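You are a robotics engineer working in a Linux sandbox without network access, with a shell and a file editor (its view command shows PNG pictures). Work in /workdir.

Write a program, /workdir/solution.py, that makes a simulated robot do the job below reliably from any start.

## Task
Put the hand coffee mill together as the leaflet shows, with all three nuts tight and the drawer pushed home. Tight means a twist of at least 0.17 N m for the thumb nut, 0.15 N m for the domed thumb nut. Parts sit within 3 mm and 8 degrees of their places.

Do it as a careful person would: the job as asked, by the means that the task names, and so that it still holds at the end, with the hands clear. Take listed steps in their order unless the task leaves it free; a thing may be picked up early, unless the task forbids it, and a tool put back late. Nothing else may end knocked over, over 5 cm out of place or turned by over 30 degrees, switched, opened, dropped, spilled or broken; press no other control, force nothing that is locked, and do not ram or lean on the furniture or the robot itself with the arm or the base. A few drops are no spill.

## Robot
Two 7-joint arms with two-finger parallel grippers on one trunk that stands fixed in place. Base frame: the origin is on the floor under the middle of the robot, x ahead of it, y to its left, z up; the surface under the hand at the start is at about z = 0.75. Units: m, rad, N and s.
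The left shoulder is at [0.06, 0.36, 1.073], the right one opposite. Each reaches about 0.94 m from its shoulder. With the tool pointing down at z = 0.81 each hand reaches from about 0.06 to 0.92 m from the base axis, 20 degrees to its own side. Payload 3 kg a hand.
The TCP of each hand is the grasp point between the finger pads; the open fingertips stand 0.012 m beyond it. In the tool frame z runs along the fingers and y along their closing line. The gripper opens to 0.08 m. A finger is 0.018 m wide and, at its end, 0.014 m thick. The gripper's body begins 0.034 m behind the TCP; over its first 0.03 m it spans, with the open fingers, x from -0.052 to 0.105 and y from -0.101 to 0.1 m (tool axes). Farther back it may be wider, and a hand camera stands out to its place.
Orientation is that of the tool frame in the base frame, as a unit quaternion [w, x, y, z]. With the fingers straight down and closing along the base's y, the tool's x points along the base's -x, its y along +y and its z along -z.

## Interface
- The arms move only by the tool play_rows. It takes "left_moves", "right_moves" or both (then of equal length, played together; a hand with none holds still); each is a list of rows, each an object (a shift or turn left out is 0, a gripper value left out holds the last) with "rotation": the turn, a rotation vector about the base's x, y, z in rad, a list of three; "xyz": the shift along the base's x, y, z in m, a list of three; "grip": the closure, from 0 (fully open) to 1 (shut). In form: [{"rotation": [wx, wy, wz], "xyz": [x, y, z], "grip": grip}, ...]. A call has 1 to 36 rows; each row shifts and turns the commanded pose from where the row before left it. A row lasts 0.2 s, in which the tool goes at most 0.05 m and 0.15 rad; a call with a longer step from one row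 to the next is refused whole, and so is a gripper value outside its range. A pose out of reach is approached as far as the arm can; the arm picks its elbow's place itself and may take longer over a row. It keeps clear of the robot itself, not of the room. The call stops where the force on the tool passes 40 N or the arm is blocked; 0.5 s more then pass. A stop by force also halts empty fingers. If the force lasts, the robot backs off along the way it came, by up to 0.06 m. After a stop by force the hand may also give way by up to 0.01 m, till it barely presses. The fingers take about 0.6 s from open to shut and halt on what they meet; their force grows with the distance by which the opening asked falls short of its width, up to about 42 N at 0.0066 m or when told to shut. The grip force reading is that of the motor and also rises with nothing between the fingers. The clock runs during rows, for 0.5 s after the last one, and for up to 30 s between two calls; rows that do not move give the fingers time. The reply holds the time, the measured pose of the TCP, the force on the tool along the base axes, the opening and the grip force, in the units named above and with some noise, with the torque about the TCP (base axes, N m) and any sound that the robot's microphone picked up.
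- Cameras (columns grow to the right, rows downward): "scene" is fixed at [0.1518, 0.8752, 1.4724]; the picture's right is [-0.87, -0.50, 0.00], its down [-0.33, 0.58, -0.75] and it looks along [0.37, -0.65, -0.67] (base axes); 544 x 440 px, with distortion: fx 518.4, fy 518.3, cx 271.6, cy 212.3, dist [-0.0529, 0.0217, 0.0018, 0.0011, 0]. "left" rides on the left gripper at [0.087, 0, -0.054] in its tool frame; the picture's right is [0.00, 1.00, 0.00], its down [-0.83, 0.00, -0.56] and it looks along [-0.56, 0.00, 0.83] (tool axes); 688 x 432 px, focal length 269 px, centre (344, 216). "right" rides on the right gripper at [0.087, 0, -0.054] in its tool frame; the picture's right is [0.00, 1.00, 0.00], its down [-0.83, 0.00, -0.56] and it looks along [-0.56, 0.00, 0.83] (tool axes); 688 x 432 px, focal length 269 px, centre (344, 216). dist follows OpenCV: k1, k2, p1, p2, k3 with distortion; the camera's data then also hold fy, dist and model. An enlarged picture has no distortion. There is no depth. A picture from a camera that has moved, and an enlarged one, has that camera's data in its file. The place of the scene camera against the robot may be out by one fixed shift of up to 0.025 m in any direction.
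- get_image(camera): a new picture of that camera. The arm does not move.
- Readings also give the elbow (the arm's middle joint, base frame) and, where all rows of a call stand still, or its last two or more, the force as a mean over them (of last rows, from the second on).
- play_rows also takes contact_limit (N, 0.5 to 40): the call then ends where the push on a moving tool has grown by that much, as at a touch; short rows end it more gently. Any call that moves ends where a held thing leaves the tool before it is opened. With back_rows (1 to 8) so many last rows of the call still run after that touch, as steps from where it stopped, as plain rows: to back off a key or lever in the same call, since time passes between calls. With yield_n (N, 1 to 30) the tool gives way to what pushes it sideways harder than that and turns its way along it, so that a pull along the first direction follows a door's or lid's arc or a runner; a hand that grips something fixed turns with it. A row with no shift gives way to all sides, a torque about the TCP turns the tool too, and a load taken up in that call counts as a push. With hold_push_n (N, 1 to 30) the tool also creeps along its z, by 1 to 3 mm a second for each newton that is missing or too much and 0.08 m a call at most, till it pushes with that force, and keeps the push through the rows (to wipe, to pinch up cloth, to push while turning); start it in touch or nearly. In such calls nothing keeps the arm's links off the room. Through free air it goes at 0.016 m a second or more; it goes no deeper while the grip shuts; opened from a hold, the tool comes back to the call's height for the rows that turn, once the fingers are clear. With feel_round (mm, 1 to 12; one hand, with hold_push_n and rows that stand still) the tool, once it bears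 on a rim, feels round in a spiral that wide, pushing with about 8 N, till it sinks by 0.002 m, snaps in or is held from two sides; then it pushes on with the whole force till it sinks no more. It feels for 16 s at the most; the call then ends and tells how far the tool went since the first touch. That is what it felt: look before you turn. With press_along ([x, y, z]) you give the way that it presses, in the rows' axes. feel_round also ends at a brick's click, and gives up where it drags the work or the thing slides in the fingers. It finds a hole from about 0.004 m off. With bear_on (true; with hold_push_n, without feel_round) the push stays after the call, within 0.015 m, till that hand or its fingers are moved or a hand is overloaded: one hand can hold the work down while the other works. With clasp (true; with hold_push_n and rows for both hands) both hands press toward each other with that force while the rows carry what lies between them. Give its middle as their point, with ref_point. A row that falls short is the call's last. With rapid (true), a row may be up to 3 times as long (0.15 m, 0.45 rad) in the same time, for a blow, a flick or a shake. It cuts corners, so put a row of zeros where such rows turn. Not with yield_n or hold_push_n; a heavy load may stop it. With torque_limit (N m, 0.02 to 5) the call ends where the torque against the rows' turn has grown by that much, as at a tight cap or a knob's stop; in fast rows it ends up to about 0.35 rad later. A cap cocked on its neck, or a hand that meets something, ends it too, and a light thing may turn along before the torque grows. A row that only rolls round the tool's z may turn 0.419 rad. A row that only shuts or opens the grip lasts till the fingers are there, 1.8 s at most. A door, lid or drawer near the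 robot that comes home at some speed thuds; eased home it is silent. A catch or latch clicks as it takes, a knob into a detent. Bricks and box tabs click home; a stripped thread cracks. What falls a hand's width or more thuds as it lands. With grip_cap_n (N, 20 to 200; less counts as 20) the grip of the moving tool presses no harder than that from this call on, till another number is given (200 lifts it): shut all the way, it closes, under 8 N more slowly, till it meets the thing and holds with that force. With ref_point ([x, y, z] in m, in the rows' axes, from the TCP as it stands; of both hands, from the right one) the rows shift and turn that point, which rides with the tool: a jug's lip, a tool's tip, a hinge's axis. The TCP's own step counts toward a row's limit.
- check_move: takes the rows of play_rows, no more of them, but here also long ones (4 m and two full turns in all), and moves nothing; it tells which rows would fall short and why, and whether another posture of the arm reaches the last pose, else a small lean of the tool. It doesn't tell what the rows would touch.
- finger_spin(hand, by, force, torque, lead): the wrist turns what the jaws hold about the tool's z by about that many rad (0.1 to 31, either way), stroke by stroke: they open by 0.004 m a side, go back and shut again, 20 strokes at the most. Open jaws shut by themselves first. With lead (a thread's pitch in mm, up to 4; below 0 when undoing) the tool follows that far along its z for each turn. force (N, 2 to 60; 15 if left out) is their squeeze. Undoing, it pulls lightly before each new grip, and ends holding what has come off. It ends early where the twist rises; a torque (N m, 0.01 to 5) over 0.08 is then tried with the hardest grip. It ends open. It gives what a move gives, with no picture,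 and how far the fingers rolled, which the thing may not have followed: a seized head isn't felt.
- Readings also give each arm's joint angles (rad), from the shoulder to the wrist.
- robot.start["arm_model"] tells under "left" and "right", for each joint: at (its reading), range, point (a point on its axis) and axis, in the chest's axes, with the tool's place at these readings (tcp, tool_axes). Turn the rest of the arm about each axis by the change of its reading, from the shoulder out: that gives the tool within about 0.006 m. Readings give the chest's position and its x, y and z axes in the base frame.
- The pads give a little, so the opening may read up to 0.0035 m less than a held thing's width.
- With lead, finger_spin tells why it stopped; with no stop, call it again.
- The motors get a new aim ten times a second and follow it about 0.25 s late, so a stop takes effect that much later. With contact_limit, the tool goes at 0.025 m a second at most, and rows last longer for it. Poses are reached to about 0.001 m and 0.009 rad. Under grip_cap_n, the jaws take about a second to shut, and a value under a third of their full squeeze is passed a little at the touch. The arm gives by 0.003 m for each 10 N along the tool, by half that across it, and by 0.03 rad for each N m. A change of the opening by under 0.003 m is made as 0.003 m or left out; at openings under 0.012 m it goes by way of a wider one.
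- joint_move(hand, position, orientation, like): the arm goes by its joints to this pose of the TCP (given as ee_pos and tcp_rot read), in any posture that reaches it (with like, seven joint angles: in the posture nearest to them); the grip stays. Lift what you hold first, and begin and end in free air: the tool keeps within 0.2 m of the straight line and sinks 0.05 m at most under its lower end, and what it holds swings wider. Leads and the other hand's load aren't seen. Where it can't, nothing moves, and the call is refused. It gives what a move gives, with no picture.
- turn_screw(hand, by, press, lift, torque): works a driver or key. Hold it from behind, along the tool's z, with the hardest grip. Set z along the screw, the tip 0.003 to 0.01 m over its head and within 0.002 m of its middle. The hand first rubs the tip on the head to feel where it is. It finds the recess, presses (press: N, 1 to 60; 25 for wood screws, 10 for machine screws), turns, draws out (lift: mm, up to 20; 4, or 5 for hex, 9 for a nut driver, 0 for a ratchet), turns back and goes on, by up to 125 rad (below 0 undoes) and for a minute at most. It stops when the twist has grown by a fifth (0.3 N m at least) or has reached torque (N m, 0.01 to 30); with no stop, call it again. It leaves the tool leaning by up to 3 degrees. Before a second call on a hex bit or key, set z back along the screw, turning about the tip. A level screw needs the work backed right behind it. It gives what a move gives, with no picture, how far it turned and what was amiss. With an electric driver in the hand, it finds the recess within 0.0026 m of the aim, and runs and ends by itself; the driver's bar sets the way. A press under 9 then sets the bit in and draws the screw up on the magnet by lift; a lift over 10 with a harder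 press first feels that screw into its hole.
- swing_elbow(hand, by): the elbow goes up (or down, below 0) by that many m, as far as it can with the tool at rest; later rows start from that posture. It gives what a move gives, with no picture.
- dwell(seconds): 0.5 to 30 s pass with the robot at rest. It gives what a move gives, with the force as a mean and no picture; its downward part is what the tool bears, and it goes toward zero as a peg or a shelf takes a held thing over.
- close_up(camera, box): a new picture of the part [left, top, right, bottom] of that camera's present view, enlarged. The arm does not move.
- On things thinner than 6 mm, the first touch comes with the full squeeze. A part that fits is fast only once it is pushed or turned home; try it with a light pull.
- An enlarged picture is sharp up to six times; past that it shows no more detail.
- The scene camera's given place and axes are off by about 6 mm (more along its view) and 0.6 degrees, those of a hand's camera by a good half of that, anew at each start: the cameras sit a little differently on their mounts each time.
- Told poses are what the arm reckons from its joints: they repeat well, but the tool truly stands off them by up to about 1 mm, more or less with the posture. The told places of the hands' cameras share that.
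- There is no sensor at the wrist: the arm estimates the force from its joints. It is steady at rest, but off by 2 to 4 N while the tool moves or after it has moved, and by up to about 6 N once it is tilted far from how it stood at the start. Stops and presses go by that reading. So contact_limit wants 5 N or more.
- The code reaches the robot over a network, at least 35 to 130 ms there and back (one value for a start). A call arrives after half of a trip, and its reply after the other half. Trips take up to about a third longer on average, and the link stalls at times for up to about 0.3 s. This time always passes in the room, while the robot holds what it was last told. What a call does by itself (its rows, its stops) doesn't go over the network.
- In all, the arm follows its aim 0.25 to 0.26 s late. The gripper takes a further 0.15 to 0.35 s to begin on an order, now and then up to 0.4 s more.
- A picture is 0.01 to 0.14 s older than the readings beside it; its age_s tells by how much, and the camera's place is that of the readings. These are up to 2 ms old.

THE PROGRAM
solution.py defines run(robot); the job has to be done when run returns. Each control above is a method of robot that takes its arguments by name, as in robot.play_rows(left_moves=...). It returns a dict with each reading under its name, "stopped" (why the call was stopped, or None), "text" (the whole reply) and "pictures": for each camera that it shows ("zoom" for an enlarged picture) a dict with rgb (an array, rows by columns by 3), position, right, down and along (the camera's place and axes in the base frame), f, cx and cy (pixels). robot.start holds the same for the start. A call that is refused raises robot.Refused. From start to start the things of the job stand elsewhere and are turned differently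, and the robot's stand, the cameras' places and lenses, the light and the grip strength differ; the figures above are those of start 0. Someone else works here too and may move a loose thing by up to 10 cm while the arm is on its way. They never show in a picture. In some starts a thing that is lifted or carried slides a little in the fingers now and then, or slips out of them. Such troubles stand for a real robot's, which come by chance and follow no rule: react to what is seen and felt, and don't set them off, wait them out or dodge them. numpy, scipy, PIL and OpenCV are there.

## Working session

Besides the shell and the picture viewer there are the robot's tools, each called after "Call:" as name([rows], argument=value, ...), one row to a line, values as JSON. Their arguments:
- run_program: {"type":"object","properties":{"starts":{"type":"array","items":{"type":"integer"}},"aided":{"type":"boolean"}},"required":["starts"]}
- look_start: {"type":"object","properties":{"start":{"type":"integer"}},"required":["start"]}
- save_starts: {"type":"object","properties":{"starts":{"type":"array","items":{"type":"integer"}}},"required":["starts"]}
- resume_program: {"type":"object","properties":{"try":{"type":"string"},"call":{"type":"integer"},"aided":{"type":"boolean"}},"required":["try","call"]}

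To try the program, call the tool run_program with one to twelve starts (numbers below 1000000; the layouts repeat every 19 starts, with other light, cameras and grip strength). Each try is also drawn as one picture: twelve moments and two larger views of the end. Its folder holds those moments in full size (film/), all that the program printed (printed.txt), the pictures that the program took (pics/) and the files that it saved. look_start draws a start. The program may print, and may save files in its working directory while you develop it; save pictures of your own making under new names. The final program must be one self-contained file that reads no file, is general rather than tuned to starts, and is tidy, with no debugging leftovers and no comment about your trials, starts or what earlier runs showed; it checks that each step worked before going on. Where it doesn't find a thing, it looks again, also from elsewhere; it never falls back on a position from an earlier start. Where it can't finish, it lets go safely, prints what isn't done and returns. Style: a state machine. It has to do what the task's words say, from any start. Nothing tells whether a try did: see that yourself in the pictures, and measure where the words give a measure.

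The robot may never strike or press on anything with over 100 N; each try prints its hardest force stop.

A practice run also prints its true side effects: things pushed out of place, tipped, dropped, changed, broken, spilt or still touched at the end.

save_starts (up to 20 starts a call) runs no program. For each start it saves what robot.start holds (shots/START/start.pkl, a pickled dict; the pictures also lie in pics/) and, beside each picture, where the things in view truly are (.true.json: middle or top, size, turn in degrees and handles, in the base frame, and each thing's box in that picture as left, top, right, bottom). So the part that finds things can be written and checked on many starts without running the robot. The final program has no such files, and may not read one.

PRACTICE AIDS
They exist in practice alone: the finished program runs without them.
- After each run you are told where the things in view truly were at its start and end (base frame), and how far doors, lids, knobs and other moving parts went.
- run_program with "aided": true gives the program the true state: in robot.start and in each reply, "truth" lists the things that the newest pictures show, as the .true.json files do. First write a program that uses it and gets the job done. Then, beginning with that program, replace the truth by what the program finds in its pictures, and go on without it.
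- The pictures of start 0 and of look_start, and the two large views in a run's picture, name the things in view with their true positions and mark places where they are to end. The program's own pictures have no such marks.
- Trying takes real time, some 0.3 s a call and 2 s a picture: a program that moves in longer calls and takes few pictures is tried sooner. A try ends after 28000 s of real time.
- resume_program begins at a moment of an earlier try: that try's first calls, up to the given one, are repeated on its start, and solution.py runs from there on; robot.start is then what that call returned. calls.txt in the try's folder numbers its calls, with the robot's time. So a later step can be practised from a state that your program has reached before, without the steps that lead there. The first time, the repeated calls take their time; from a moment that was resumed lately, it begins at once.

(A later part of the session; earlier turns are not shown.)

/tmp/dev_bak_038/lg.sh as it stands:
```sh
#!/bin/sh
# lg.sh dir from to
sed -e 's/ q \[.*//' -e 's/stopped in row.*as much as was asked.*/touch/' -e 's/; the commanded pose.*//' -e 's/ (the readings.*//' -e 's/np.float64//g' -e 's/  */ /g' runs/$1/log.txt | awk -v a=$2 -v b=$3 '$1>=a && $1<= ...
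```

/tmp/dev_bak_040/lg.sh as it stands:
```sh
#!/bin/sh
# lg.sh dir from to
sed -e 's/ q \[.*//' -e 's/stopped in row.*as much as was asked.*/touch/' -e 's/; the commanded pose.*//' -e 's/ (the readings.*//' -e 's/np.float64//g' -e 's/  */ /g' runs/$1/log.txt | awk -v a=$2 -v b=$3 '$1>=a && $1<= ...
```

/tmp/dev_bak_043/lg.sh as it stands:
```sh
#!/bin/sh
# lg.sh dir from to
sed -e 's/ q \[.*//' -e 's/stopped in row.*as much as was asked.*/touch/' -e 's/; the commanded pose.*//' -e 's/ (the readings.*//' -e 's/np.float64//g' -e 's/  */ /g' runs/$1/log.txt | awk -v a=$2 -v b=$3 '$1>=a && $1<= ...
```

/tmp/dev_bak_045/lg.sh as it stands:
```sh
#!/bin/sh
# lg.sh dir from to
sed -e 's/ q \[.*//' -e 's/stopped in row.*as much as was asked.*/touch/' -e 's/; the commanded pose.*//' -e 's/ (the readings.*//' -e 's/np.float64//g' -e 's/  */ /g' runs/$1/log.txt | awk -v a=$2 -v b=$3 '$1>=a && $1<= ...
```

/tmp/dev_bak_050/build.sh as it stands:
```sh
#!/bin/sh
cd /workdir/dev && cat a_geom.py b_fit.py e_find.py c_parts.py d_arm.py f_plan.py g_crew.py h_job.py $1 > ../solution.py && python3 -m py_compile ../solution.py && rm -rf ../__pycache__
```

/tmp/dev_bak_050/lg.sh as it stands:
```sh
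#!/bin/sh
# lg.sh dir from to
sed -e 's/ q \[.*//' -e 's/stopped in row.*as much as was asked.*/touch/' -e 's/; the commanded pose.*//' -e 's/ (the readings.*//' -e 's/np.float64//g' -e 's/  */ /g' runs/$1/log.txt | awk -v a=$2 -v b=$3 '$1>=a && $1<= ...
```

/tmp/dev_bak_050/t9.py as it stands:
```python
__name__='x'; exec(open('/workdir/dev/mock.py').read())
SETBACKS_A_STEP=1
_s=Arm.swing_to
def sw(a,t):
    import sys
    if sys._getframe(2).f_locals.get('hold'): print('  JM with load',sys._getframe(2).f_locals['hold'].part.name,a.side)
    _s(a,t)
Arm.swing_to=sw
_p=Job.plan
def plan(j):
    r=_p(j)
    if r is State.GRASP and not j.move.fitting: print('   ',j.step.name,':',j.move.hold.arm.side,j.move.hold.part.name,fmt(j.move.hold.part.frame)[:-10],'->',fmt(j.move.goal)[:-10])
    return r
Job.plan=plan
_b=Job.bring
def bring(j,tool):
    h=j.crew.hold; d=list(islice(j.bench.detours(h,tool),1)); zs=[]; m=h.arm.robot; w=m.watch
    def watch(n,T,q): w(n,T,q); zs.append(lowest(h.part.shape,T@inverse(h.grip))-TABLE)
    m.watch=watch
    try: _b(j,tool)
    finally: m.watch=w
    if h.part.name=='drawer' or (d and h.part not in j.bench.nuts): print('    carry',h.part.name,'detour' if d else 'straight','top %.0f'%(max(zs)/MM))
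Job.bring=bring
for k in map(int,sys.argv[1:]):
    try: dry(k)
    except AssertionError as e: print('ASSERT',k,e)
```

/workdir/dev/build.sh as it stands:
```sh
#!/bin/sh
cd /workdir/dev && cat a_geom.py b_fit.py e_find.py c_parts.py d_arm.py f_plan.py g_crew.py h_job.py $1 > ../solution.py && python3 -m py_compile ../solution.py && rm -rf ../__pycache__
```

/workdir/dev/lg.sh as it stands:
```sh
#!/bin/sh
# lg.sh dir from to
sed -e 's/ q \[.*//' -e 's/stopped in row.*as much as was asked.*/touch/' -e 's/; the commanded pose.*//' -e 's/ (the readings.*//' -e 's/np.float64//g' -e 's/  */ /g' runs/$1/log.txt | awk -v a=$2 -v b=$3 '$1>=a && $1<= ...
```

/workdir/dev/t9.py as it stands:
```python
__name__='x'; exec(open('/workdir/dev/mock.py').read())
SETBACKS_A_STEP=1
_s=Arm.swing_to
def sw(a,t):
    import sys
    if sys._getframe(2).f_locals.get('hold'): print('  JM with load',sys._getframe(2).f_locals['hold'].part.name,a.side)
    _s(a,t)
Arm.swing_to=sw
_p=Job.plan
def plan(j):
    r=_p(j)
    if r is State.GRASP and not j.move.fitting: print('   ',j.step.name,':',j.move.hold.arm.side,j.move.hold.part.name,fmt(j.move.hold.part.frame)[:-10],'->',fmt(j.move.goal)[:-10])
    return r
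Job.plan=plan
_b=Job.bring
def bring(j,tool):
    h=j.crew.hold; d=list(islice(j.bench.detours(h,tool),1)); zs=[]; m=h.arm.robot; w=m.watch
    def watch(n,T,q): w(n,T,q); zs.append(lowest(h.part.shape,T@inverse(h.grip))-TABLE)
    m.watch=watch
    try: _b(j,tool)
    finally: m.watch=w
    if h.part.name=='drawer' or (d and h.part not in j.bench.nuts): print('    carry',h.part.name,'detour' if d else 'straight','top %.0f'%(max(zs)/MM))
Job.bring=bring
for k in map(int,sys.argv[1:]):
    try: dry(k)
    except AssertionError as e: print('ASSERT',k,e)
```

```bash
cd /workdir; sh dev/lg.sh 055_start136 0 3000 190 | grep -v "swing_elbow\|track" | head -90
```

```text
1451.0 c822 RECOVER drawer
1451.0 c823 fit d000 match drawer met 0.35 d [-0.2 -0.1 0.6] [-0.8 0.1 0.8] [484.7 132.6 871.5] y-60.8 t0.6
1451.0 c823 fit d001 match drawer met 0.37 d [1. 1. 1.9] [-3.2 0.7 0.7] [485.8 133.7 872.8] y-60.8 t2.8
1451.0 c824 fit d002 match drawer met 0.32 d [1. 0.9 0.5] [-3.2 4. -1.7] [476.4 128.6 863.5] y-63.7 t33.8
1451.0 c824 CARRY drawer
1453.8 c825 SET_DOWN drawer
1453.8 c826 fit d003 match drawer met 0.31 d [0.9 0.3 0.6] [ 0.2 -0.5 0.5] [485.5 133.1 908.1] y-61.0 t0.8
1453.8 c826 fit d004 match drawer met 0.39 d [0.4 1.3 2.9] [-1.5 -0. 2.1] [485.0 134.1 910.4] y-59.4 t1.0
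1453.8 c827 fit d005 match drawer met 0.36 d [0.9 1. 1.2] [-2.6 4.7 -3.6] [476.2 128.9 900.8] y-65.7 t34.1
1458.1 c828 feel short 121.2 F [1.1, 0.9, -0.9] side [6.000e-01 1.000e-01 1.212e+02]
1459.3 c829 grip 26.4 0.0
1460.6 c831 fit d006 match drawer met 0.13 d [ 0.4 -0.1 -0. ] [ 0. -0. 0.1] [485.6 132.8 750.0] y-61.4 t0.0
1460.6 c831 fit d007 match drawer met 0.15 d [1.3 2.8 0.4] [-0. -0.1 -4.7] [486.5 135.7 750.4] y-66.2 t0.2
1460.6 c831 PLAN drawer
1460.6 c831 FIND drawer
1465.7 c835 make_out d008 drawer met 0.48 ev 580 [485.3 132.9 750.0] y-61.5 t0.0 -> [468.7 147.6 866.9] y-89.7 t90.2
1479.8 c839 make_out d009 drawer met 0.59 ev 1350 [468.7 147.6 866.9] y-89.7 t90.2 -> [469.3 147.4 867.0] y-88.7 t90.1
1479.8 c839 PLAN drawer
1479.8 c839 move left drawer at [469.3 147.4 867.0] y-88.7 t90.1 h-3.1>-2.6 lean -0.45>0.88 to [418.6 94.8 777.8] y-58.6 t13.9 cpu 1.9
1479.8 c839 GRASP drawer
1492.4 c841 fit d010 match drawer met 0.72 d [-0.5 0.4 -0.7] [-0. -0.2 -0.2] [468.9 147.8 866.4] y-88.8 t89.9
1495.0 c843 feel short -0.5 F [0.6, 0.2, 0.2] side [-0.6 0.4 -0.5]
1498.7 c847 grip 16.3 43.0
1500.6 c850 fit d011 match drawer met 0.77 d [-0.4 -0.2 0.4] [0.1 0. 0.2] [468.5 148.4 886.7] y-88.6 t89.8
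1500.6 c850 CARRY drawer
1504.6 c851 SET_DOWN drawer
1504.6 c852 fit d012 match drawer met 0.81 d [ 0.3 -0.2 -0.3] [-0.6 1.1 -0.2] [418.8 94.3 790.8] y-58.8 t15.2
1508.5 c856 feel short 0.1 F [1.1, 0.7, 0.5] side [-0.3 0.2 0.1]
1509.8 c857 grip 26.3 0.1
1511.0 c859 fit d013 match drawer met 0.82 d [-0.1 -0.4 0.4] [ 0.1 -0.1 0.2] [419.1 94.8 750.4] y-58.7 t0.1
1511.0 c859 PLAN drawer
1511.0 c859 move right drawer at [419.1 94.8 750.4] y-58.7 t0.1 h0.5>0.5 lean -0.45>-0.45 fit cpu 0.3
1511.0 c859 GRASP drawer
1524.6 c864 fit d014 sight_case case met 0.15 d [0.3 0.9 0.4] [-0. 0. 0.9] [660.7 253.2 750.8] y-62.7 t0.0
1524.6 c864 fit d015 sight_case case met 0.17 d [0.8 1.1 0.2] [-0. -0. 2.8] [661.2 253.4 750.6] y-60.9 t0.0
1524.6 c864 SETBACK the case is not where it was seen
1524.6 c864 RECOVER drawer
1524.6 c864 PLAN drawer
1524.6 c864 FIND drawer
1552.3 c877 spot case 0.25 [632.0 224.4 750.4] y118.0 t0.1 | 0.23 [631.9 224.5 750.3] y28.0 t0.2 | 0.06 [881.6 330.2 751.3] y90.1 t0.1 tint [[0.34, -0.23], [0.31, -0.17]]
1552.3 c877 orient [632.0 224.4 750.4] y-62.0 t0.0 tops [0.48, 0.45] fronts [60, -8, -11, -38]
1575.3 c885 calib left [-1.17 3.08 -4.53] [0.0055 0.0083 0.0024] met 0.66 [631.6 224.1 749.8] y-61.9 t0.0
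1575.3 c885 orient [631.6 224.1 749.8] y-61.9 t0.0 tops [0.66, 0.56] fronts [110, -5, 5, -32]
1575.3 c885 PLAN drawer
1575.3 c885 move right drawer at [419.1 94.8 750.4] y-58.7 t0.1 h0.5>0.5 lean -0.45>-0.45 fit cpu 0.3
1575.3 c885 GRASP drawer
1589.5 c889 fit d016 sight_case case met 0.78 d [0.3 0.3 0.3] [ 0.1 -0.1 -0.3] [631.9 224.3 750.1] y-62.3 t0.2
1592.8 c891 fit d017 match drawer met 0.69 d [ 0.4 1.8 -0.8] [ 0.1 -0.1 -0.2] [419.5 96.6 749.6] y-59.0 t0.2
1595.7 c893 feel short 0.3 F [0.0, 1.1, -2.5] side [-0.6 0.2 0.3]
1599.4 c897 grip 4.4 43.5
1601.2 c900 fit d018 match drawer met 0.72 d [-0.2 0.4 1. ] [ 0.4 -0.1 -0.1] [419.8 96.8 770.2] y-59.0 t0.4
1601.2 c900 CARRY drawer
1602.6 c901 SEAT drawer
1602.6 c902 fit d019 match drawer met 0.72 d [ 0. -0.1 0.1] [ 0.1 -0.1 0.1] [451.1 129.2 771.4] y-62.1 t0.2
1613.2 c912 feel short 1.3 F [-1.2, 1.3, 1.1] side [-1. -0.9 -0.7]
1614.0 c913 feel short 0.9 F [0.3, 0.0, 1.0] side [ 0. 1.1 -1.2]
1615.1 c914 feel short 0.7 F [0.4, -0.3, -5.4] side [ 0.5 -0.8 -0.3]
1616.1 c915 feel short 0.2 F [1.6, -2.9, -2.5] side [-0.2 -0.1 0.3]
1619.0 c916 feel short -0.2 F [0.1, -0.9, -3.9] side [ 0.3 -0.1 -0.2]
1620.0 c917 grip 14.4 0.1
1622.5 c919 CHECK drawer
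1622.5 c920 fit d020 sight_case case met 0.84 d [ 0.7 -0.4 -0. ] [ 0. 0. -0.2] [632.7 223.9 750.0] y-62.5 t0.1
1622.5 c921 fit d021 match drawer met 0.67 d [ 0.9 0.3 -0.6] [ 0.1 -0.2 0.1] rel [0.1 -108.1 12.2] y0.2 t0.2
1622.5 c921 PLAN drawer
1622.5 c921 PUSH drawer
1624.3 c923 fit d022 sight_case case met 0.83 d [-0.3 0.1 0.1] [-0. -0. -0.] [632.4 224.0 750.2] y-62.5 t0.0
1624.3 c924 fit d023 match drawer met 0.63 d [ 1. 0.1 -1.2] [ 0.3 -0.9 0.2] rel [0.4 -107.2 11.6] y0.4 t0.9
1629.8 c926 feel short 0.8 F [-4.5, -3.6, -2.6] side [-0.7 -0.3 -0.4]
1633.1 c929 fit d024 sight_case case met 0.81 d [ 0.3 -0.7 0. ] [ 0. -0. 0.1] [632.7 223.2 750.2] y-62.5 t0.0
1633.1 c930 fit d025 match drawer met 0.72 d [-1.4 0.3 -0.5] [-0.6 1.2 0.2] rel [-1.0 -65.3 12.3] y0.2 t1.3
1633.1 c930 PLAN drawer
1633.1 c930 LEAVE drawer
```

```bash
cd /workdir; export OMP_NUM_THREADS=1; (timeout 570 python3 dev/t9.py 0 1 2 3 4 5 6 8 > /tmp/t9a.txt 2>&1 &) ; timeout 570 python3 dev/t9.py 9 10 11 12 13 14 15 16 17 18 > /tmp/t9b.txt 2>&1; sleep 5; cat /tmp/t9a.txt /tmp/t9b.txt | grep -v "^    \|put together" | sed -e "s/('things', 'ring burr', 'SEAT', 'left'): 1//" -e "s/('things', 'domed nut', 'TIGHTEN', 'left'): 0//" -e "s/'views [a-z]*': 4//g" | cut -c1-200; sh dev/build.sh z_debug.py
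```

```text
Traceback (most recent call last):
  File "/workdir/dev/t9.py", line 3, in <module>
AttributeError: type object 'Arm' has no attribute 'swing_to'
Traceback (most recent call last):
  File "/workdir/dev/t9.py", line 3, in <module>
AttributeError: type object 'Arm' has no attribute 'swing_to'
```

Call:
run_program(starts=[148,149,150,151,152,153,154,155,156,157,158,159])

```text
start 148: the program ran to its end; ended at 1349 s after 771 calls; force stops 0; side effects: none; picture: runs/056_start148/film.png
truly, at the start (base frame, m): mill case middle [0.5, 0.075, 0.802], turned 10.0 degrees; burr spindle middle [0.612, 0.435, 0.808], turned -81.0 degrees; ring burr middle [0.539, 0.229, 0.765], turned 129.0 degrees; hopper middle [0.62, 0.652, 0.777], turned 57.0 degrees; thrust collar middle [0.706, 0.502, 0.754], turned -3.0 degrees; crank middle [0.73, 0.273, 0.769], turned -178.0 degrees; grounds drawer middle [0.779, 0.018, 0.771], turned -156.0 degrees; thumb nut middle [0.543, 0.474, 0.759], turned -63.0 degrees; thumb nut middle [0.714, 0.325, 0.759], turned -61.0 degrees; domed thumb nut middle [0.547, 0.372, 0.76], turned -132.0 degrees; vanilla syrup middle [0.678, -0.115, 0.816], turned -84.0 degrees; mint syrup middle [0.608, -0.19, 0.816], turned -87.0 degrees; cherry syrup middle [0.768, -0.195, 0.816], turned -98.0 degrees
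truly, at the end (base frame, m): mill case middle [0.575, -0.137, 0.802], turned 19.0 degrees; burr spindle middle [0.575, -0.137, 0.862], turned 101.0 degrees; ring burr middle [0.575, -0.136, 0.832], turned 18.0 degrees; hopper middle [0.575, -0.137, 0.864], turned 64.0 degrees; thrust collar middle [0.574, -0.136, 0.895], turned -86.0 degrees; crank middle [0.532, -0.15, 0.918], turned -163.0 degrees; grounds drawer middle [0.531, -0.006, 0.776], turned -161.0 degrees; thumb nut middle [0.611, -0.063, 0.85], turned -99.0 degrees; thumb nut middle [0.539, -0.21, 0.85], turned -109.0 degrees; domed thumb nut middle [0.574, -0.137, 0.919], turned -91.0 degrees
drawer: the drawer will not go in
drawer: the case is not where it was seen
drawer: the case is not where it was seen
drawer: the case is not where it was seen
drawer: there is no room to push it
drawer: there is no room to push it
drawer: there is no room to push it
drawer: there is no room to push it
drawer: there is no room to push it
drawer: there is no room to push it
Not done: drawer.

start 149: the program ran to its end; ended at 1109 s after 630 calls; force stops 1, the hardest at 40 N; side effects: none; picture: runs/056_start149/film.png
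truly, at the start (base frame, m): mill case middle [0.653, 0.303, 0.802], turned 76.0 degrees; burr spindle middle [0.355, 0.459, 0.808], turned -89.0 degrees; ring burr middle [0.497, 0.45, 0.765], turned 160.0 degrees; hopper middle [0.698, 0.569, 0.777], turned 93.0 degrees; thrust collar middle [0.567, 0.68, 0.754], turned -122.0 degrees; crank middle [0.475, 0.343, 0.769], turned 109.0 degrees; grounds drawer middle [0.453, 0.094, 0.771], turned 115.0 degrees; thumb nut middle [0.466, 0.243, 0.759], turned 15.0 degrees; thumb nut middle [0.364, 0.33, 0.759], turned -167.0 degrees; domed thumb nut middle [0.573, 0.139, 0.76], turned 171.0 degrees; vanilla syrup middle [0.578, -0.115, 0.816], turned -84.0 degrees; mint syrup middle [0.508, -0.19, 0.816], turned -87.0 degrees; cherry syrup middle [0.668, -0.195, 0.816], turned -98.0 degrees
truly, at the end (base frame, m): mill case middle [0.617, 0.274, 0.802], turned 1.0 degrees; burr spindle middle [0.618, 0.274, 0.862], turned -96.0 degrees; ring burr middle [0.617, 0.274, 0.832], turned -178.0 degrees; hopper middle [0.617, 0.274, 0.864], turned 46.0 degrees; thrust collar middle [0.617, 0.274, 0.895], turned -118.0 degrees; grounds drawer middle [0.617, 0.255, 0.783], turned 1.0 degrees; thumb nut middle [0.674, 0.333, 0.85], turned 13.0 degrees; thumb nut middle [0.56, 0.216, 0.85], turned 84.0 degrees; syrup stand middle [0.563, -0.38, 0.767], turned -90.0 degrees
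The mill is put together.

start 150: the program ran to its end; ended at 1015 s after 615 calls; force stops 0; side effects: none; picture: runs/056_start150/film.png
truly, at the start (base frame, m): mill case middle [0.66, 0.402, 0.802], turned -85.0 degrees; burr spindle middle [0.681, 0.264, 0.808], turned -80.0 degrees; ring burr middle [0.409, 0.385, 0.765], turned -57.0 degrees; hopper middle [0.689, 0.669, 0.777], turned 157.0 degrees; thrust collar middle [0.542, 0.475, 0.754], turned 123.0 degrees; crank middle [0.723, 0.067, 0.769], turned -159.0 degrees; grounds drawer middle [0.554, 0.137, 0.771], turned -19.0 degrees; thumb nut middle [0.47, 0.31, 0.759], turned -105.0 degrees; thumb nut middle [0.318, 0.248, 0.759], turned -133.0 degrees; domed thumb nut middle [0.734, 0.141, 0.76], turned -67.0 degrees; vanilla syrup middle [0.578, -0.065, 0.816], turned -84.0 degrees; mint syrup middle [0.508, -0.14, 0.816], turned -87.0 degrees; cherry syrup middle [0.668, -0.145, 0.816], turned -98.0 degrees
truly, at the end (base frame, m): mill case middle [0.626, 0.372, 0.802], turned -52.0 degrees; burr spindle middle [0.626, 0.372, 0.862], turned 32.0 degrees; ring burr middle [0.626, 0.372, 0.832], turned -52.0 degrees; hopper middle [0.626, 0.372, 0.864], turned 173.0 degrees; thrust collar middle [0.626, 0.372, 0.895], turned 71.0 degrees; crank middle [0.654, 0.337, 0.918], turned -52.0 degrees; grounds drawer middle [0.611, 0.36, 0.783], turned -52.0 degrees; thumb nut middle [0.707, 0.362, 0.85], turned -128.0 degrees; thumb nut middle [0.545, 0.382, 0.85], turned -16.0 degrees; domed thumb nut middle [0.627, 0.371, 0.919], turned -34.0 degrees; dip pump middle [0.683, -0.505, 0.832], turned -90.0 degrees
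The mill is put together.

start 151: the program ran to its end; ended at 1089 s after 612 calls; force stops 0; side effects: none; picture: runs/056_start151/film.png
truly, at the start (base frame, m): mill case middle [0.696, 0.193, 0.802], turned 180.0 degrees; burr spindle middle [0.483, 0.374, 0.808], turned 124.0 degrees; ring burr middle [0.56, 0.357, 0.765], turned 0.0 degrees; hopper middle [0.726, 0.531, 0.777], turned -68.0 degrees; thrust collar middle [0.572, 0.179, 0.754], turned -160.0 degrees; crank middle [0.82, -0.044, 0.769], turned -61.0 degrees; grounds drawer middle [0.615, -0.019, 0.771], turned -48.0 degrees; thumb nut middle [0.448, 0.266, 0.759], turned 10.0 degrees; thumb nut middle [0.441, 0.162, 0.759], turned 161.0 degrees; domed thumb nut middle [0.714, 0.393, 0.76], turned 23.0 degrees; mint syrup middle [0.608, -0.24, 0.816], turned -87.0 degrees; vanilla syrup middle [0.678, -0.165, 0.816], turned -84.0 degrees; cherry syrup middle [0.768, -0.245, 0.816], turned -98.0 degrees
truly, at the end (base frame, m): mill case middle [0.688, 0.189, 0.802], turned -161.0 degrees; burr spindle middle [0.688, 0.189, 0.862], turned -77.0 degrees; ring burr middle [0.687, 0.189, 0.832], turned 19.0 degrees; hopper middle [0.688, 0.189, 0.864], turned -116.0 degrees; thrust collar middle [0.687, 0.188, 0.895], turned -159.0 degrees; crank middle [0.646, 0.174, 0.918], turned -161.0 degrees; grounds drawer middle [0.682, 0.208, 0.783], turned -161.0 degrees; thumb nut middle [0.652, 0.115, 0.85], turned -57.0 degrees; thumb nut middle [0.724, 0.263, 0.85], turned 123.0 degrees; domed thumb nut middle [0.687, 0.188, 0.919], turned 56.0 degrees
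The mill is put together.

start 152: the program ran to its end; ended at 1050 s after 594 calls; force stops 0; side effects: none; picture: runs/056_start152/film.png
truly, at the start (base frame, m): mill case middle [0.622, 0.269, 0.802], turned -2.0 degrees; burr spindle middle [0.753, 0.283, 0.808], turned -66.0 degrees; ring burr middle [0.444, 0.287, 0.765], turned -62.0 degrees; hopper middle [0.667, 0.592, 0.777], turned 71.0 degrees; thrust collar middle [0.553, 0.385, 0.754], turned -53.0 degrees; crank middle [0.488, 0.1, 0.769], turned 25.0 degrees; grounds drawer middle [0.495, -0.053, 0.771], turned 137.0 degrees; thumb nut middle [0.44, 0.187, 0.759], turned -108.0 degrees; thumb nut middle [0.771, 0.056, 0.759], turned 58.0 degrees; domed thumb nut middle [0.756, 0.195, 0.76], turned 28.0 degrees; vanilla syrup middle [0.628, -0.165, 0.816], turned -84.0 degrees; mint syrup middle [0.558, -0.24, 0.816], turned -87.0 degrees; cherry syrup middle [0.718, -0.245, 0.816], turned -98.0 degrees
truly, at the end (base frame, m): mill case middle [0.59, 0.267, 0.802], turned -4.0 degrees; burr spindle middle [0.591, 0.267, 0.862], turned -100.0 degrees; ring burr middle [0.591, 0.267, 0.832], turned -4.0 degrees; hopper middle [0.591, 0.266, 0.864], turned 41.0 degrees; thrust collar middle [0.591, 0.266, 0.895], turned -51.0 degrees; crank middle [0.635, 0.264, 0.918], turned -4.0 degrees; grounds drawer middle [0.589, 0.248, 0.783], turned -4.0 degrees; thumb nut middle [0.528, 0.213, 0.85], turned -126.0 degrees; thumb nut middle [0.652, 0.321, 0.85], turned 34.0 degrees; domed thumb nut middle [0.592, 0.266, 0.919], turned -107.0 degrees
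The mill is put together.

start 153: the program ran to its end; ended at 1169 s after 594 calls; force stops 0; side effects: none; picture: runs/056_start153/film.png
truly, at the start (base frame, m): mill case middle [0.762, 0.296, 0.802], turned -173.0 degrees; burr spindle middle [0.595, 0.226, 0.808], turned 99.0 degrees; ring burr middle [0.505, 0.415, 0.765], turned 16.0 degrees; hopper middle [0.659, 0.554, 0.777], turned 93.0 degrees; thrust collar middle [0.67, 0.421, 0.754], turned 147.0 degrees; crank middle [0.773, 0.014, 0.769], turned 175.0 degrees; grounds drawer middle [0.533, 0.049, 0.771], turned 93.0 degrees; thumb nut middle [0.58, 0.327, 0.759], turned 117.0 degrees; thumb nut middle [0.576, 0.43, 0.759], turned 60.0 degrees; domed thumb nut middle [0.565, 0.161, 0.76], turned -77.0 degrees; vanilla syrup middle [0.678, -0.115, 0.816], turned -84.0 degrees; mint syrup middle [0.608, -0.19, 0.816], turned -87.0 degrees; cherry syrup middle [0.768, -0.195, 0.816], turned -98.0 degrees
truly, at the end (base frame, m): mill case middle [0.723, 0.289, 0.802], turned -141.0 degrees; burr spindle middle [0.723, 0.289, 0.862], turned -57.0 degrees; ring burr middle [0.722, 0.289, 0.832], turned 39.0 degrees; hopper middle [0.723, 0.289, 0.864], turned 84.0 degrees; thrust collar middle [0.723, 0.288, 0.895], turned 50.0 degrees; crank middle [0.688, 0.261, 0.918], turned -141.0 degrees; grounds drawer middle [0.711, 0.305, 0.783], turned -141.0 degrees; thumb nut middle [0.714, 0.208, 0.85], turned 91.0 degrees; thumb nut middle [0.732, 0.371, 0.85], turned 52.0 degrees; domed thumb nut middle [0.722, 0.288, 0.919], turned 21.0 degrees
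The mill is put together.

start 154: the program ran to its end; ended at 1332 s after 694 calls; force stops 0; side effects: none; picture: runs/056_start154/film.png
truly, at the start (base frame, m): mill case middle [0.657, 0.207, 0.802], turned -170.0 degrees; burr spindle middle [0.522, 0.325, 0.808], turned -53.0 degrees; ring burr middle [0.606, 0.409, 0.765], turned 15.0 degrees; hopper middle [0.667, 0.592, 0.777], turned 137.0 degrees; thrust collar middle [0.682, 0.371, 0.754], turned 58.0 degrees; crank middle [0.429, 0.275, 0.769], turned -64.0 degrees; grounds drawer middle [0.849, -0.067, 0.771], turned -55.0 degrees; thumb nut middle [0.673, 0.05, 0.759], turned 152.0 degrees; thumb nut middle [0.471, 0.05, 0.759], turned 157.0 degrees; domed thumb nut middle [0.604, -0.068, 0.76], turned 22.0 degrees; vanilla syrup middle [0.628, -0.165, 0.816], turned -84.0 degrees; mint syrup middle [0.558, -0.24, 0.816], turned -87.0 degrees; cherry syrup middle [0.718, -0.245, 0.816], turned -98.0 degrees
truly, at the end (base frame, m): mill case middle [0.641, 0.205, 0.802], turned -140.0 degrees; burr spindle middle [0.641, 0.205, 0.862], turned 33.0 degrees; ring burr middle [0.641, 0.205, 0.832], turned 41.0 degrees; hopper middle [0.642, 0.205, 0.864], turned 85.0 degrees; thrust collar middle [0.641, 0.205, 0.895], turned 10.0 degrees; crank middle [0.607, 0.177, 0.918], turned -141.0 degrees; grounds drawer middle [0.629, 0.22, 0.783], turned -140.0 degrees; thumb nut middle [0.634, 0.124, 0.85], turned 101.0 degrees; thumb nut middle [0.648, 0.287, 0.85], turned 146.0 degrees; domed thumb nut middle [0.641, 0.205, 0.919], turned -16.0 degrees
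second thumb nut: the second thumb nut does not go home
The mill is put together.

start 155: the program ran to its end; ended at 1034 s after 604 calls; force stops 0; side effects: none; picture: runs/056_start155/film.png
truly, at the start (base frame, m): mill case middle [0.664, 0.262, 0.802], turned -85.0 degrees; burr spindle middle [0.655, 0.105, 0.808], turned -68.0 degrees; ring burr middle [0.533, 0.33, 0.765], turned -1.0 degrees; hopper middle [0.692, 0.539, 0.777], turned 176.0 degrees; thrust collar middle [0.766, 0.393, 0.754], turned 95.0 degrees; crank middle [0.72, 0.065, 0.769], turned -95.0 degrees; grounds drawer middle [0.492, 0.065, 0.771], turned -1.0 degrees; thumb nut middle [0.666, -0.007, 0.759], turned 155.0 degrees; thumb nut middle [0.785, 0.035, 0.759], turned 41.0 degrees; domed thumb nut middle [0.573, 0.389, 0.76], turned 84.0 degrees; vanilla syrup middle [0.628, -0.165, 0.816], turned -84.0 degrees; mint syrup middle [0.558, -0.24, 0.816], turned -87.0 degrees; cherry syrup middle [0.718, -0.245, 0.816], turned -98.0 degrees
truly, at the end (base frame, m): mill case middle [0.625, 0.233, 0.802], turned -55.0 degrees; burr spindle middle [0.626, 0.232, 0.862], turned -153.0 degrees; ring burr middle [0.626, 0.232, 0.832], turned -55.0 degrees; hopper middle [0.626, 0.232, 0.864], turned 170.0 degrees; thrust collar middle [0.626, 0.232, 0.895], turned 43.0 degrees; crank middle [0.651, 0.195, 0.918], turned -57.0 degrees; grounds drawer middle [0.609, 0.222, 0.783], turned -55.0 degrees; thumb nut middle [0.706, 0.218, 0.85], turned 135.0 degrees; thumb nut middle [0.545, 0.248, 0.85], turned -97.0 degrees; domed thumb nut middle [0.627, 0.232, 0.919], turned 129.0 degrees
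The mill is put together.

start 156: the program ran to its end; ended at 947 s after 568 calls; force stops 0; side effects: none; picture: runs/056_start156/film.png
truly, at the start (base frame, m): mill case middle [0.695, 0.293, 0.802], turned 57.0 degrees; burr spindle middle [0.625, 0.599, 0.808], turned 93.0 degrees; ring burr middle [0.5, 0.31, 0.765], turned -161.0 degrees; hopper middle [0.429, 0.484, 0.777], turned 103.0 degrees; thrust collar middle [0.529, 0.22, 0.754], turned -83.0 degrees; crank middle [0.621, 0.076, 0.769], turned 99.0 degrees; grounds drawer middle [0.472, 0.026, 0.771], turned 129.0 degrees; thumb nut middle [0.775, 0.089, 0.759], turned -76.0 degrees; thumb nut middle [0.725, 0.098, 0.759], turned 93.0 degrees; domed thumb nut middle [0.464, 0.207, 0.76], turned -128.0 degrees; vanilla syrup middle [0.628, -0.165, 0.816], turned -84.0 degrees; cherry syrup middle [0.718, -0.245, 0.816], turned -98.0 degrees; mint syrup middle [0.558, -0.24, 0.816], turned -87.0 degrees; mill leaflet middle [0.919, 0.238, 0.883], turned -89.0 degrees
truly, at the end (base frame, m): mill case middle [0.662, 0.261, 0.802], turned -4.0 degrees; burr spindle middle [0.662, 0.261, 0.862], turned 81.0 degrees; ring burr middle [0.662, 0.261, 0.832], turned -3.0 degrees; hopper middle [0.662, 0.26, 0.864], turned 42.0 degrees; thrust collar middle [0.662, 0.26, 0.895], turned -87.0 degrees; crank middle [0.707, 0.259, 0.918], turned -2.0 degrees; grounds drawer middle [0.66, 0.242, 0.783], turned -4.0 degrees; thumb nut middle [0.723, 0.315, 0.85], turned -90.0 degrees; thumb nut middle [0.6, 0.207, 0.85], turned 69.0 degrees; domed thumb nut middle [0.663, 0.26, 0.919], turned 96.0 degrees
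The mill is put together.

start 157: the program ran to its end; ended at 1000 s after 596 calls; force stops 0; side effects: none; picture: runs/056_start157/film.png
truly, at the start (base frame, m): mill case middle [0.617, 0.328, 0.802], turned 152.0 degrees; burr spindle middle [0.708, 0.544, 0.808], turned -82.0 degrees; ring burr middle [0.615, 0.507, 0.765], turned -117.0 degrees; hopper middle [0.535, 0.667, 0.777], turned -180.0 degrees; thrust collar middle [0.528, 0.469, 0.754], turned 42.0 degrees; crank middle [0.655, -0.032, 0.769], turned 22.0 degrees; grounds drawer middle [0.574, 0.121, 0.771], turned 131.0 degrees; thumb nut middle [0.709, 0.171, 0.759], turned -158.0 degrees; thumb nut middle [0.709, 0.039, 0.759], turned -53.0 degrees; domed thumb nut middle [0.452, 0.155, 0.76], turned -129.0 degrees; vanilla syrup middle [0.578, -0.115, 0.816], turned -84.0 degrees; cherry syrup middle [0.668, -0.195, 0.816], turned -98.0 degrees; mint syrup middle [0.508, -0.19, 0.816], turned -87.0 degrees; mill leaflet middle [0.864, 0.309, 0.883], turned -91.0 degrees
truly, at the end (base frame, m): mill case middle [0.586, 0.326, 0.802], turned -165.0 degrees; burr spindle middle [0.586, 0.326, 0.862], turned 98.0 degrees; ring burr middle [0.587, 0.326, 0.832], turned -165.0 degrees; hopper middle [0.587, 0.326, 0.864], turned -120.0 degrees; thrust collar middle [0.587, 0.325, 0.895], turned -32.0 degrees; crank middle [0.544, 0.314, 0.918], turned -165.0 degrees; grounds drawer middle [0.581, 0.345, 0.783], turned -165.0 degrees; thumb nut middle [0.628, 0.397, 0.85], turned 25.0 degrees; thumb nut middle [0.545, 0.255, 0.85], turned -144.0 degrees; domed thumb nut middle [0.586, 0.325, 0.919], turned -178.0 degrees; syrup stand middle [0.563, -0.38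, 0.767], turned -90.0 degrees
The mill is put together.

start 158: the program ran to its end; ended at 1071 s after 643 calls; force stops 0; side effects: none; picture: runs/056_start158/film.png
truly, at the start (base frame, m): mill case middle [0.637, 0.263, 0.802], turned 174.0 degrees; burr spindle middle [0.763, 0.351, 0.808], turned 81.0 degrees; ring burr middle [0.601, 0.442, 0.765], turned 147.0 degrees; hopper middle [0.657, 0.597, 0.777], turned 120.0 degrees; thrust collar middle [0.51, 0.36, 0.754], turned 87.0 degrees; crank middle [0.706, 0.038, 0.769], turned 77.0 degrees; grounds drawer middle [0.356, 0.166, 0.771], turned -57.0 degrees; thumb nut middle [0.427, 0.376, 0.759], turned 166.0 degrees; thumb nut middle [0.593, 0.109, 0.759], turned 106.0 degrees; domed thumb nut middle [0.483, 0.094, 0.76], turned -20.0 degrees; vanilla syrup middle [0.628, -0.165, 0.816], turned -84.0 degrees; mint syrup middle [0.558, -0.24, 0.816], turned -87.0 degrees
truly, at the end (base frame, m): mill case middle [0.643, 0.265, 0.802], turned -170.0 degrees; burr spindle middle [0.643, 0.265, 0.862], turned -178.0 degrees; ring burr middle [0.644, 0.265, 0.832], turned -171.0 degrees; hopper middle [0.643, 0.265, 0.864], turned 54.0 degrees; thrust collar middle [0.643, 0.265, 0.895], turned -5.0 degrees; crank middle [0.599, 0.258, 0.918], turned -171.0 degrees; grounds drawer middle [0.64, 0.285, 0.783], turned -170.0 degrees; thumb nut middle [0.691, 0.332, 0.85], turned 129.0 degrees; thumb nut middle [0.596, 0.198, 0.85], turned -65.0 degrees; domed thumb nut middle [0.642, 0.265, 0.919], turned 42.0 degrees
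crank: the part slipped out of the fingers
crank: the part slipped out of the fingers
drawer: the part slipped out of the fingers
The mill is put together.

start 159: the program ran to its end; ended at 1372 s after 721 calls; force stops 0; side effects: none; picture: runs/056_start159/film.png
truly, at the start (base frame, m): mill case middle [0.664, 0.305, 0.802], turned -91.0 degrees; burr spindle middle [0.491, 0.161, 0.808], turned 61.0 degrees; ring burr middle [0.405, 0.332, 0.765], turned 172.0 degrees; hopper middle [0.556, 0.62, 0.777], turned -159.0 degrees; thrust collar middle [0.493, 0.504, 0.754], turned 127.0 degrees; crank middle [0.602, 0.159, 0.769], turned 14.0 degrees; grounds drawer middle [0.536, 0.014, 0.771], turned -82.0 degrees; thumb nut middle [0.698, 0.181, 0.759], turned -101.0 degrees; thumb nut middle [0.533, 0.359, 0.759], turned 137.0 degrees; domed thumb nut middle [0.662, 0.425, 0.76], turned 1.0 degrees; vanilla syrup middle [0.578, -0.115, 0.816], turned -84.0 degrees; mint syrup middle [0.508, -0.19, 0.816], turned -87.0 degrees; cherry syrup middle [0.668, -0.195, 0.816], turned -98.0 degrees
truly, at the end (base frame, m): mill case middle [0.627, 0.309, 0.802], turned -46.0 degrees; burr spindle middle [0.628, 0.309, 0.862], turned 37.0 degrees; ring burr middle [0.628, 0.309, 0.832], turned 134.0 degrees; hopper middle [0.627, 0.309, 0.864], turned 179.0 degrees; thrust collar middle [0.628, 0.309, 0.895], turned 118.0 degrees; grounds drawer middle [0.613, 0.296, 0.783], turned -46.0 degrees; thumb nut middle [0.545, 0.311, 0.85], turned 133.0 degrees; thumb nut middle [0.709, 0.307, 0.85], turned -79.0 degrees; domed thumb nut middle [0.628, 0.309, 0.919], turned 94.0 degrees; syrup stand middle [0.563, -0.38, 0.767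], turned -90.0 degrees
case: the part slipped out of the fingers
second thumb nut: the part slipped out of the fingers
domed nut: the part slipped out of the fingers
The mill is put together.
```

```bash
cd /workdir && ls runs | tail -15 && grep -n "orient" runs/056_start148/log.txt | head -20 && wc -l runs/056_start148/log.txt && cat dev/lg.sh
```

```text
053_start136
054_start136
055_start136
056_start148
056_start149
056_start150
056_start151
056_start152
056_start153
056_start154
056_start155
056_start156
056_start157
056_start158
056_start159
6:  50.6 c39    orient [498.8 75.4 750.0] y-169.8 t0.0 tops [0.71, 0.62] fronts [-7, 0, -20, -12]
8:  84.7 c47    orient [499.1 75.1 749.0] y-169.7 t0.1 tops [0.68, 0.59] fronts [1, -11, 0, -18]
328:1001.9 c581    orient [528.1 -4.3 749.1] y-159.5 t0.0 tops [0.6, 0.6] fronts [-20, 0, -10, -6]
331:1023.2 c590    orient [528.7 -4.3 749.9] y-159.5 t0.0 tops [0.71, 0.63] fronts [-19, -9, 56, -12]
367:1115.5 c639    orient [561.9 -96.3 750.2] y-160.0 t0.0 tops [0.57, 0.54] fronts [-10, 0, 0, -18]
370:1139.7 c649    orient [561.5 -96.4 749.9] y-160.1 t0.0 tops [0.74, 0.63] fronts [-7, -13, 14, -5]
413:1224.8 c715    orient [574.5 -136.6 749.8] y-161.1 t0.0 tops [0.57, 0.54] fronts [-16, 0, 0, -16]
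416:1250.4 c724    orient [574.7 -136.7 749.5] y-161.1 t0.0 tops [0.72, 0.62] fronts [13, 0, 12, -13]
437:1305.1 c760    orient [574.3 -136.7 749.9] y-161.1 t0.0 tops [0.59, 0.57] fronts [-5, 0, 0, -1]
441:1332.3 c770    orient [574.5 -136.6 750.0] y-161.1 t0.0 tops [0.72, 0.62] fronts [7, 0, 15, 6]
453 runs/056_start148/log.txt
#!/bin/sh
# lg.sh dir from to
sed -e 's/ q \[.*//' -e 's/stopped in row.*as much as was asked.*/touch/' -e 's/; the commanded pose.*//' -e 's/ (the readings.*//' -e 's/np.float64//g' -e 's/  */ /g' runs/$1/log.txt | awk -v a=$2 -v b=$3 '$1>=a && $1<=b' | grep -v "call play_rows.*touch" | cut -c1-${4:-150}
```

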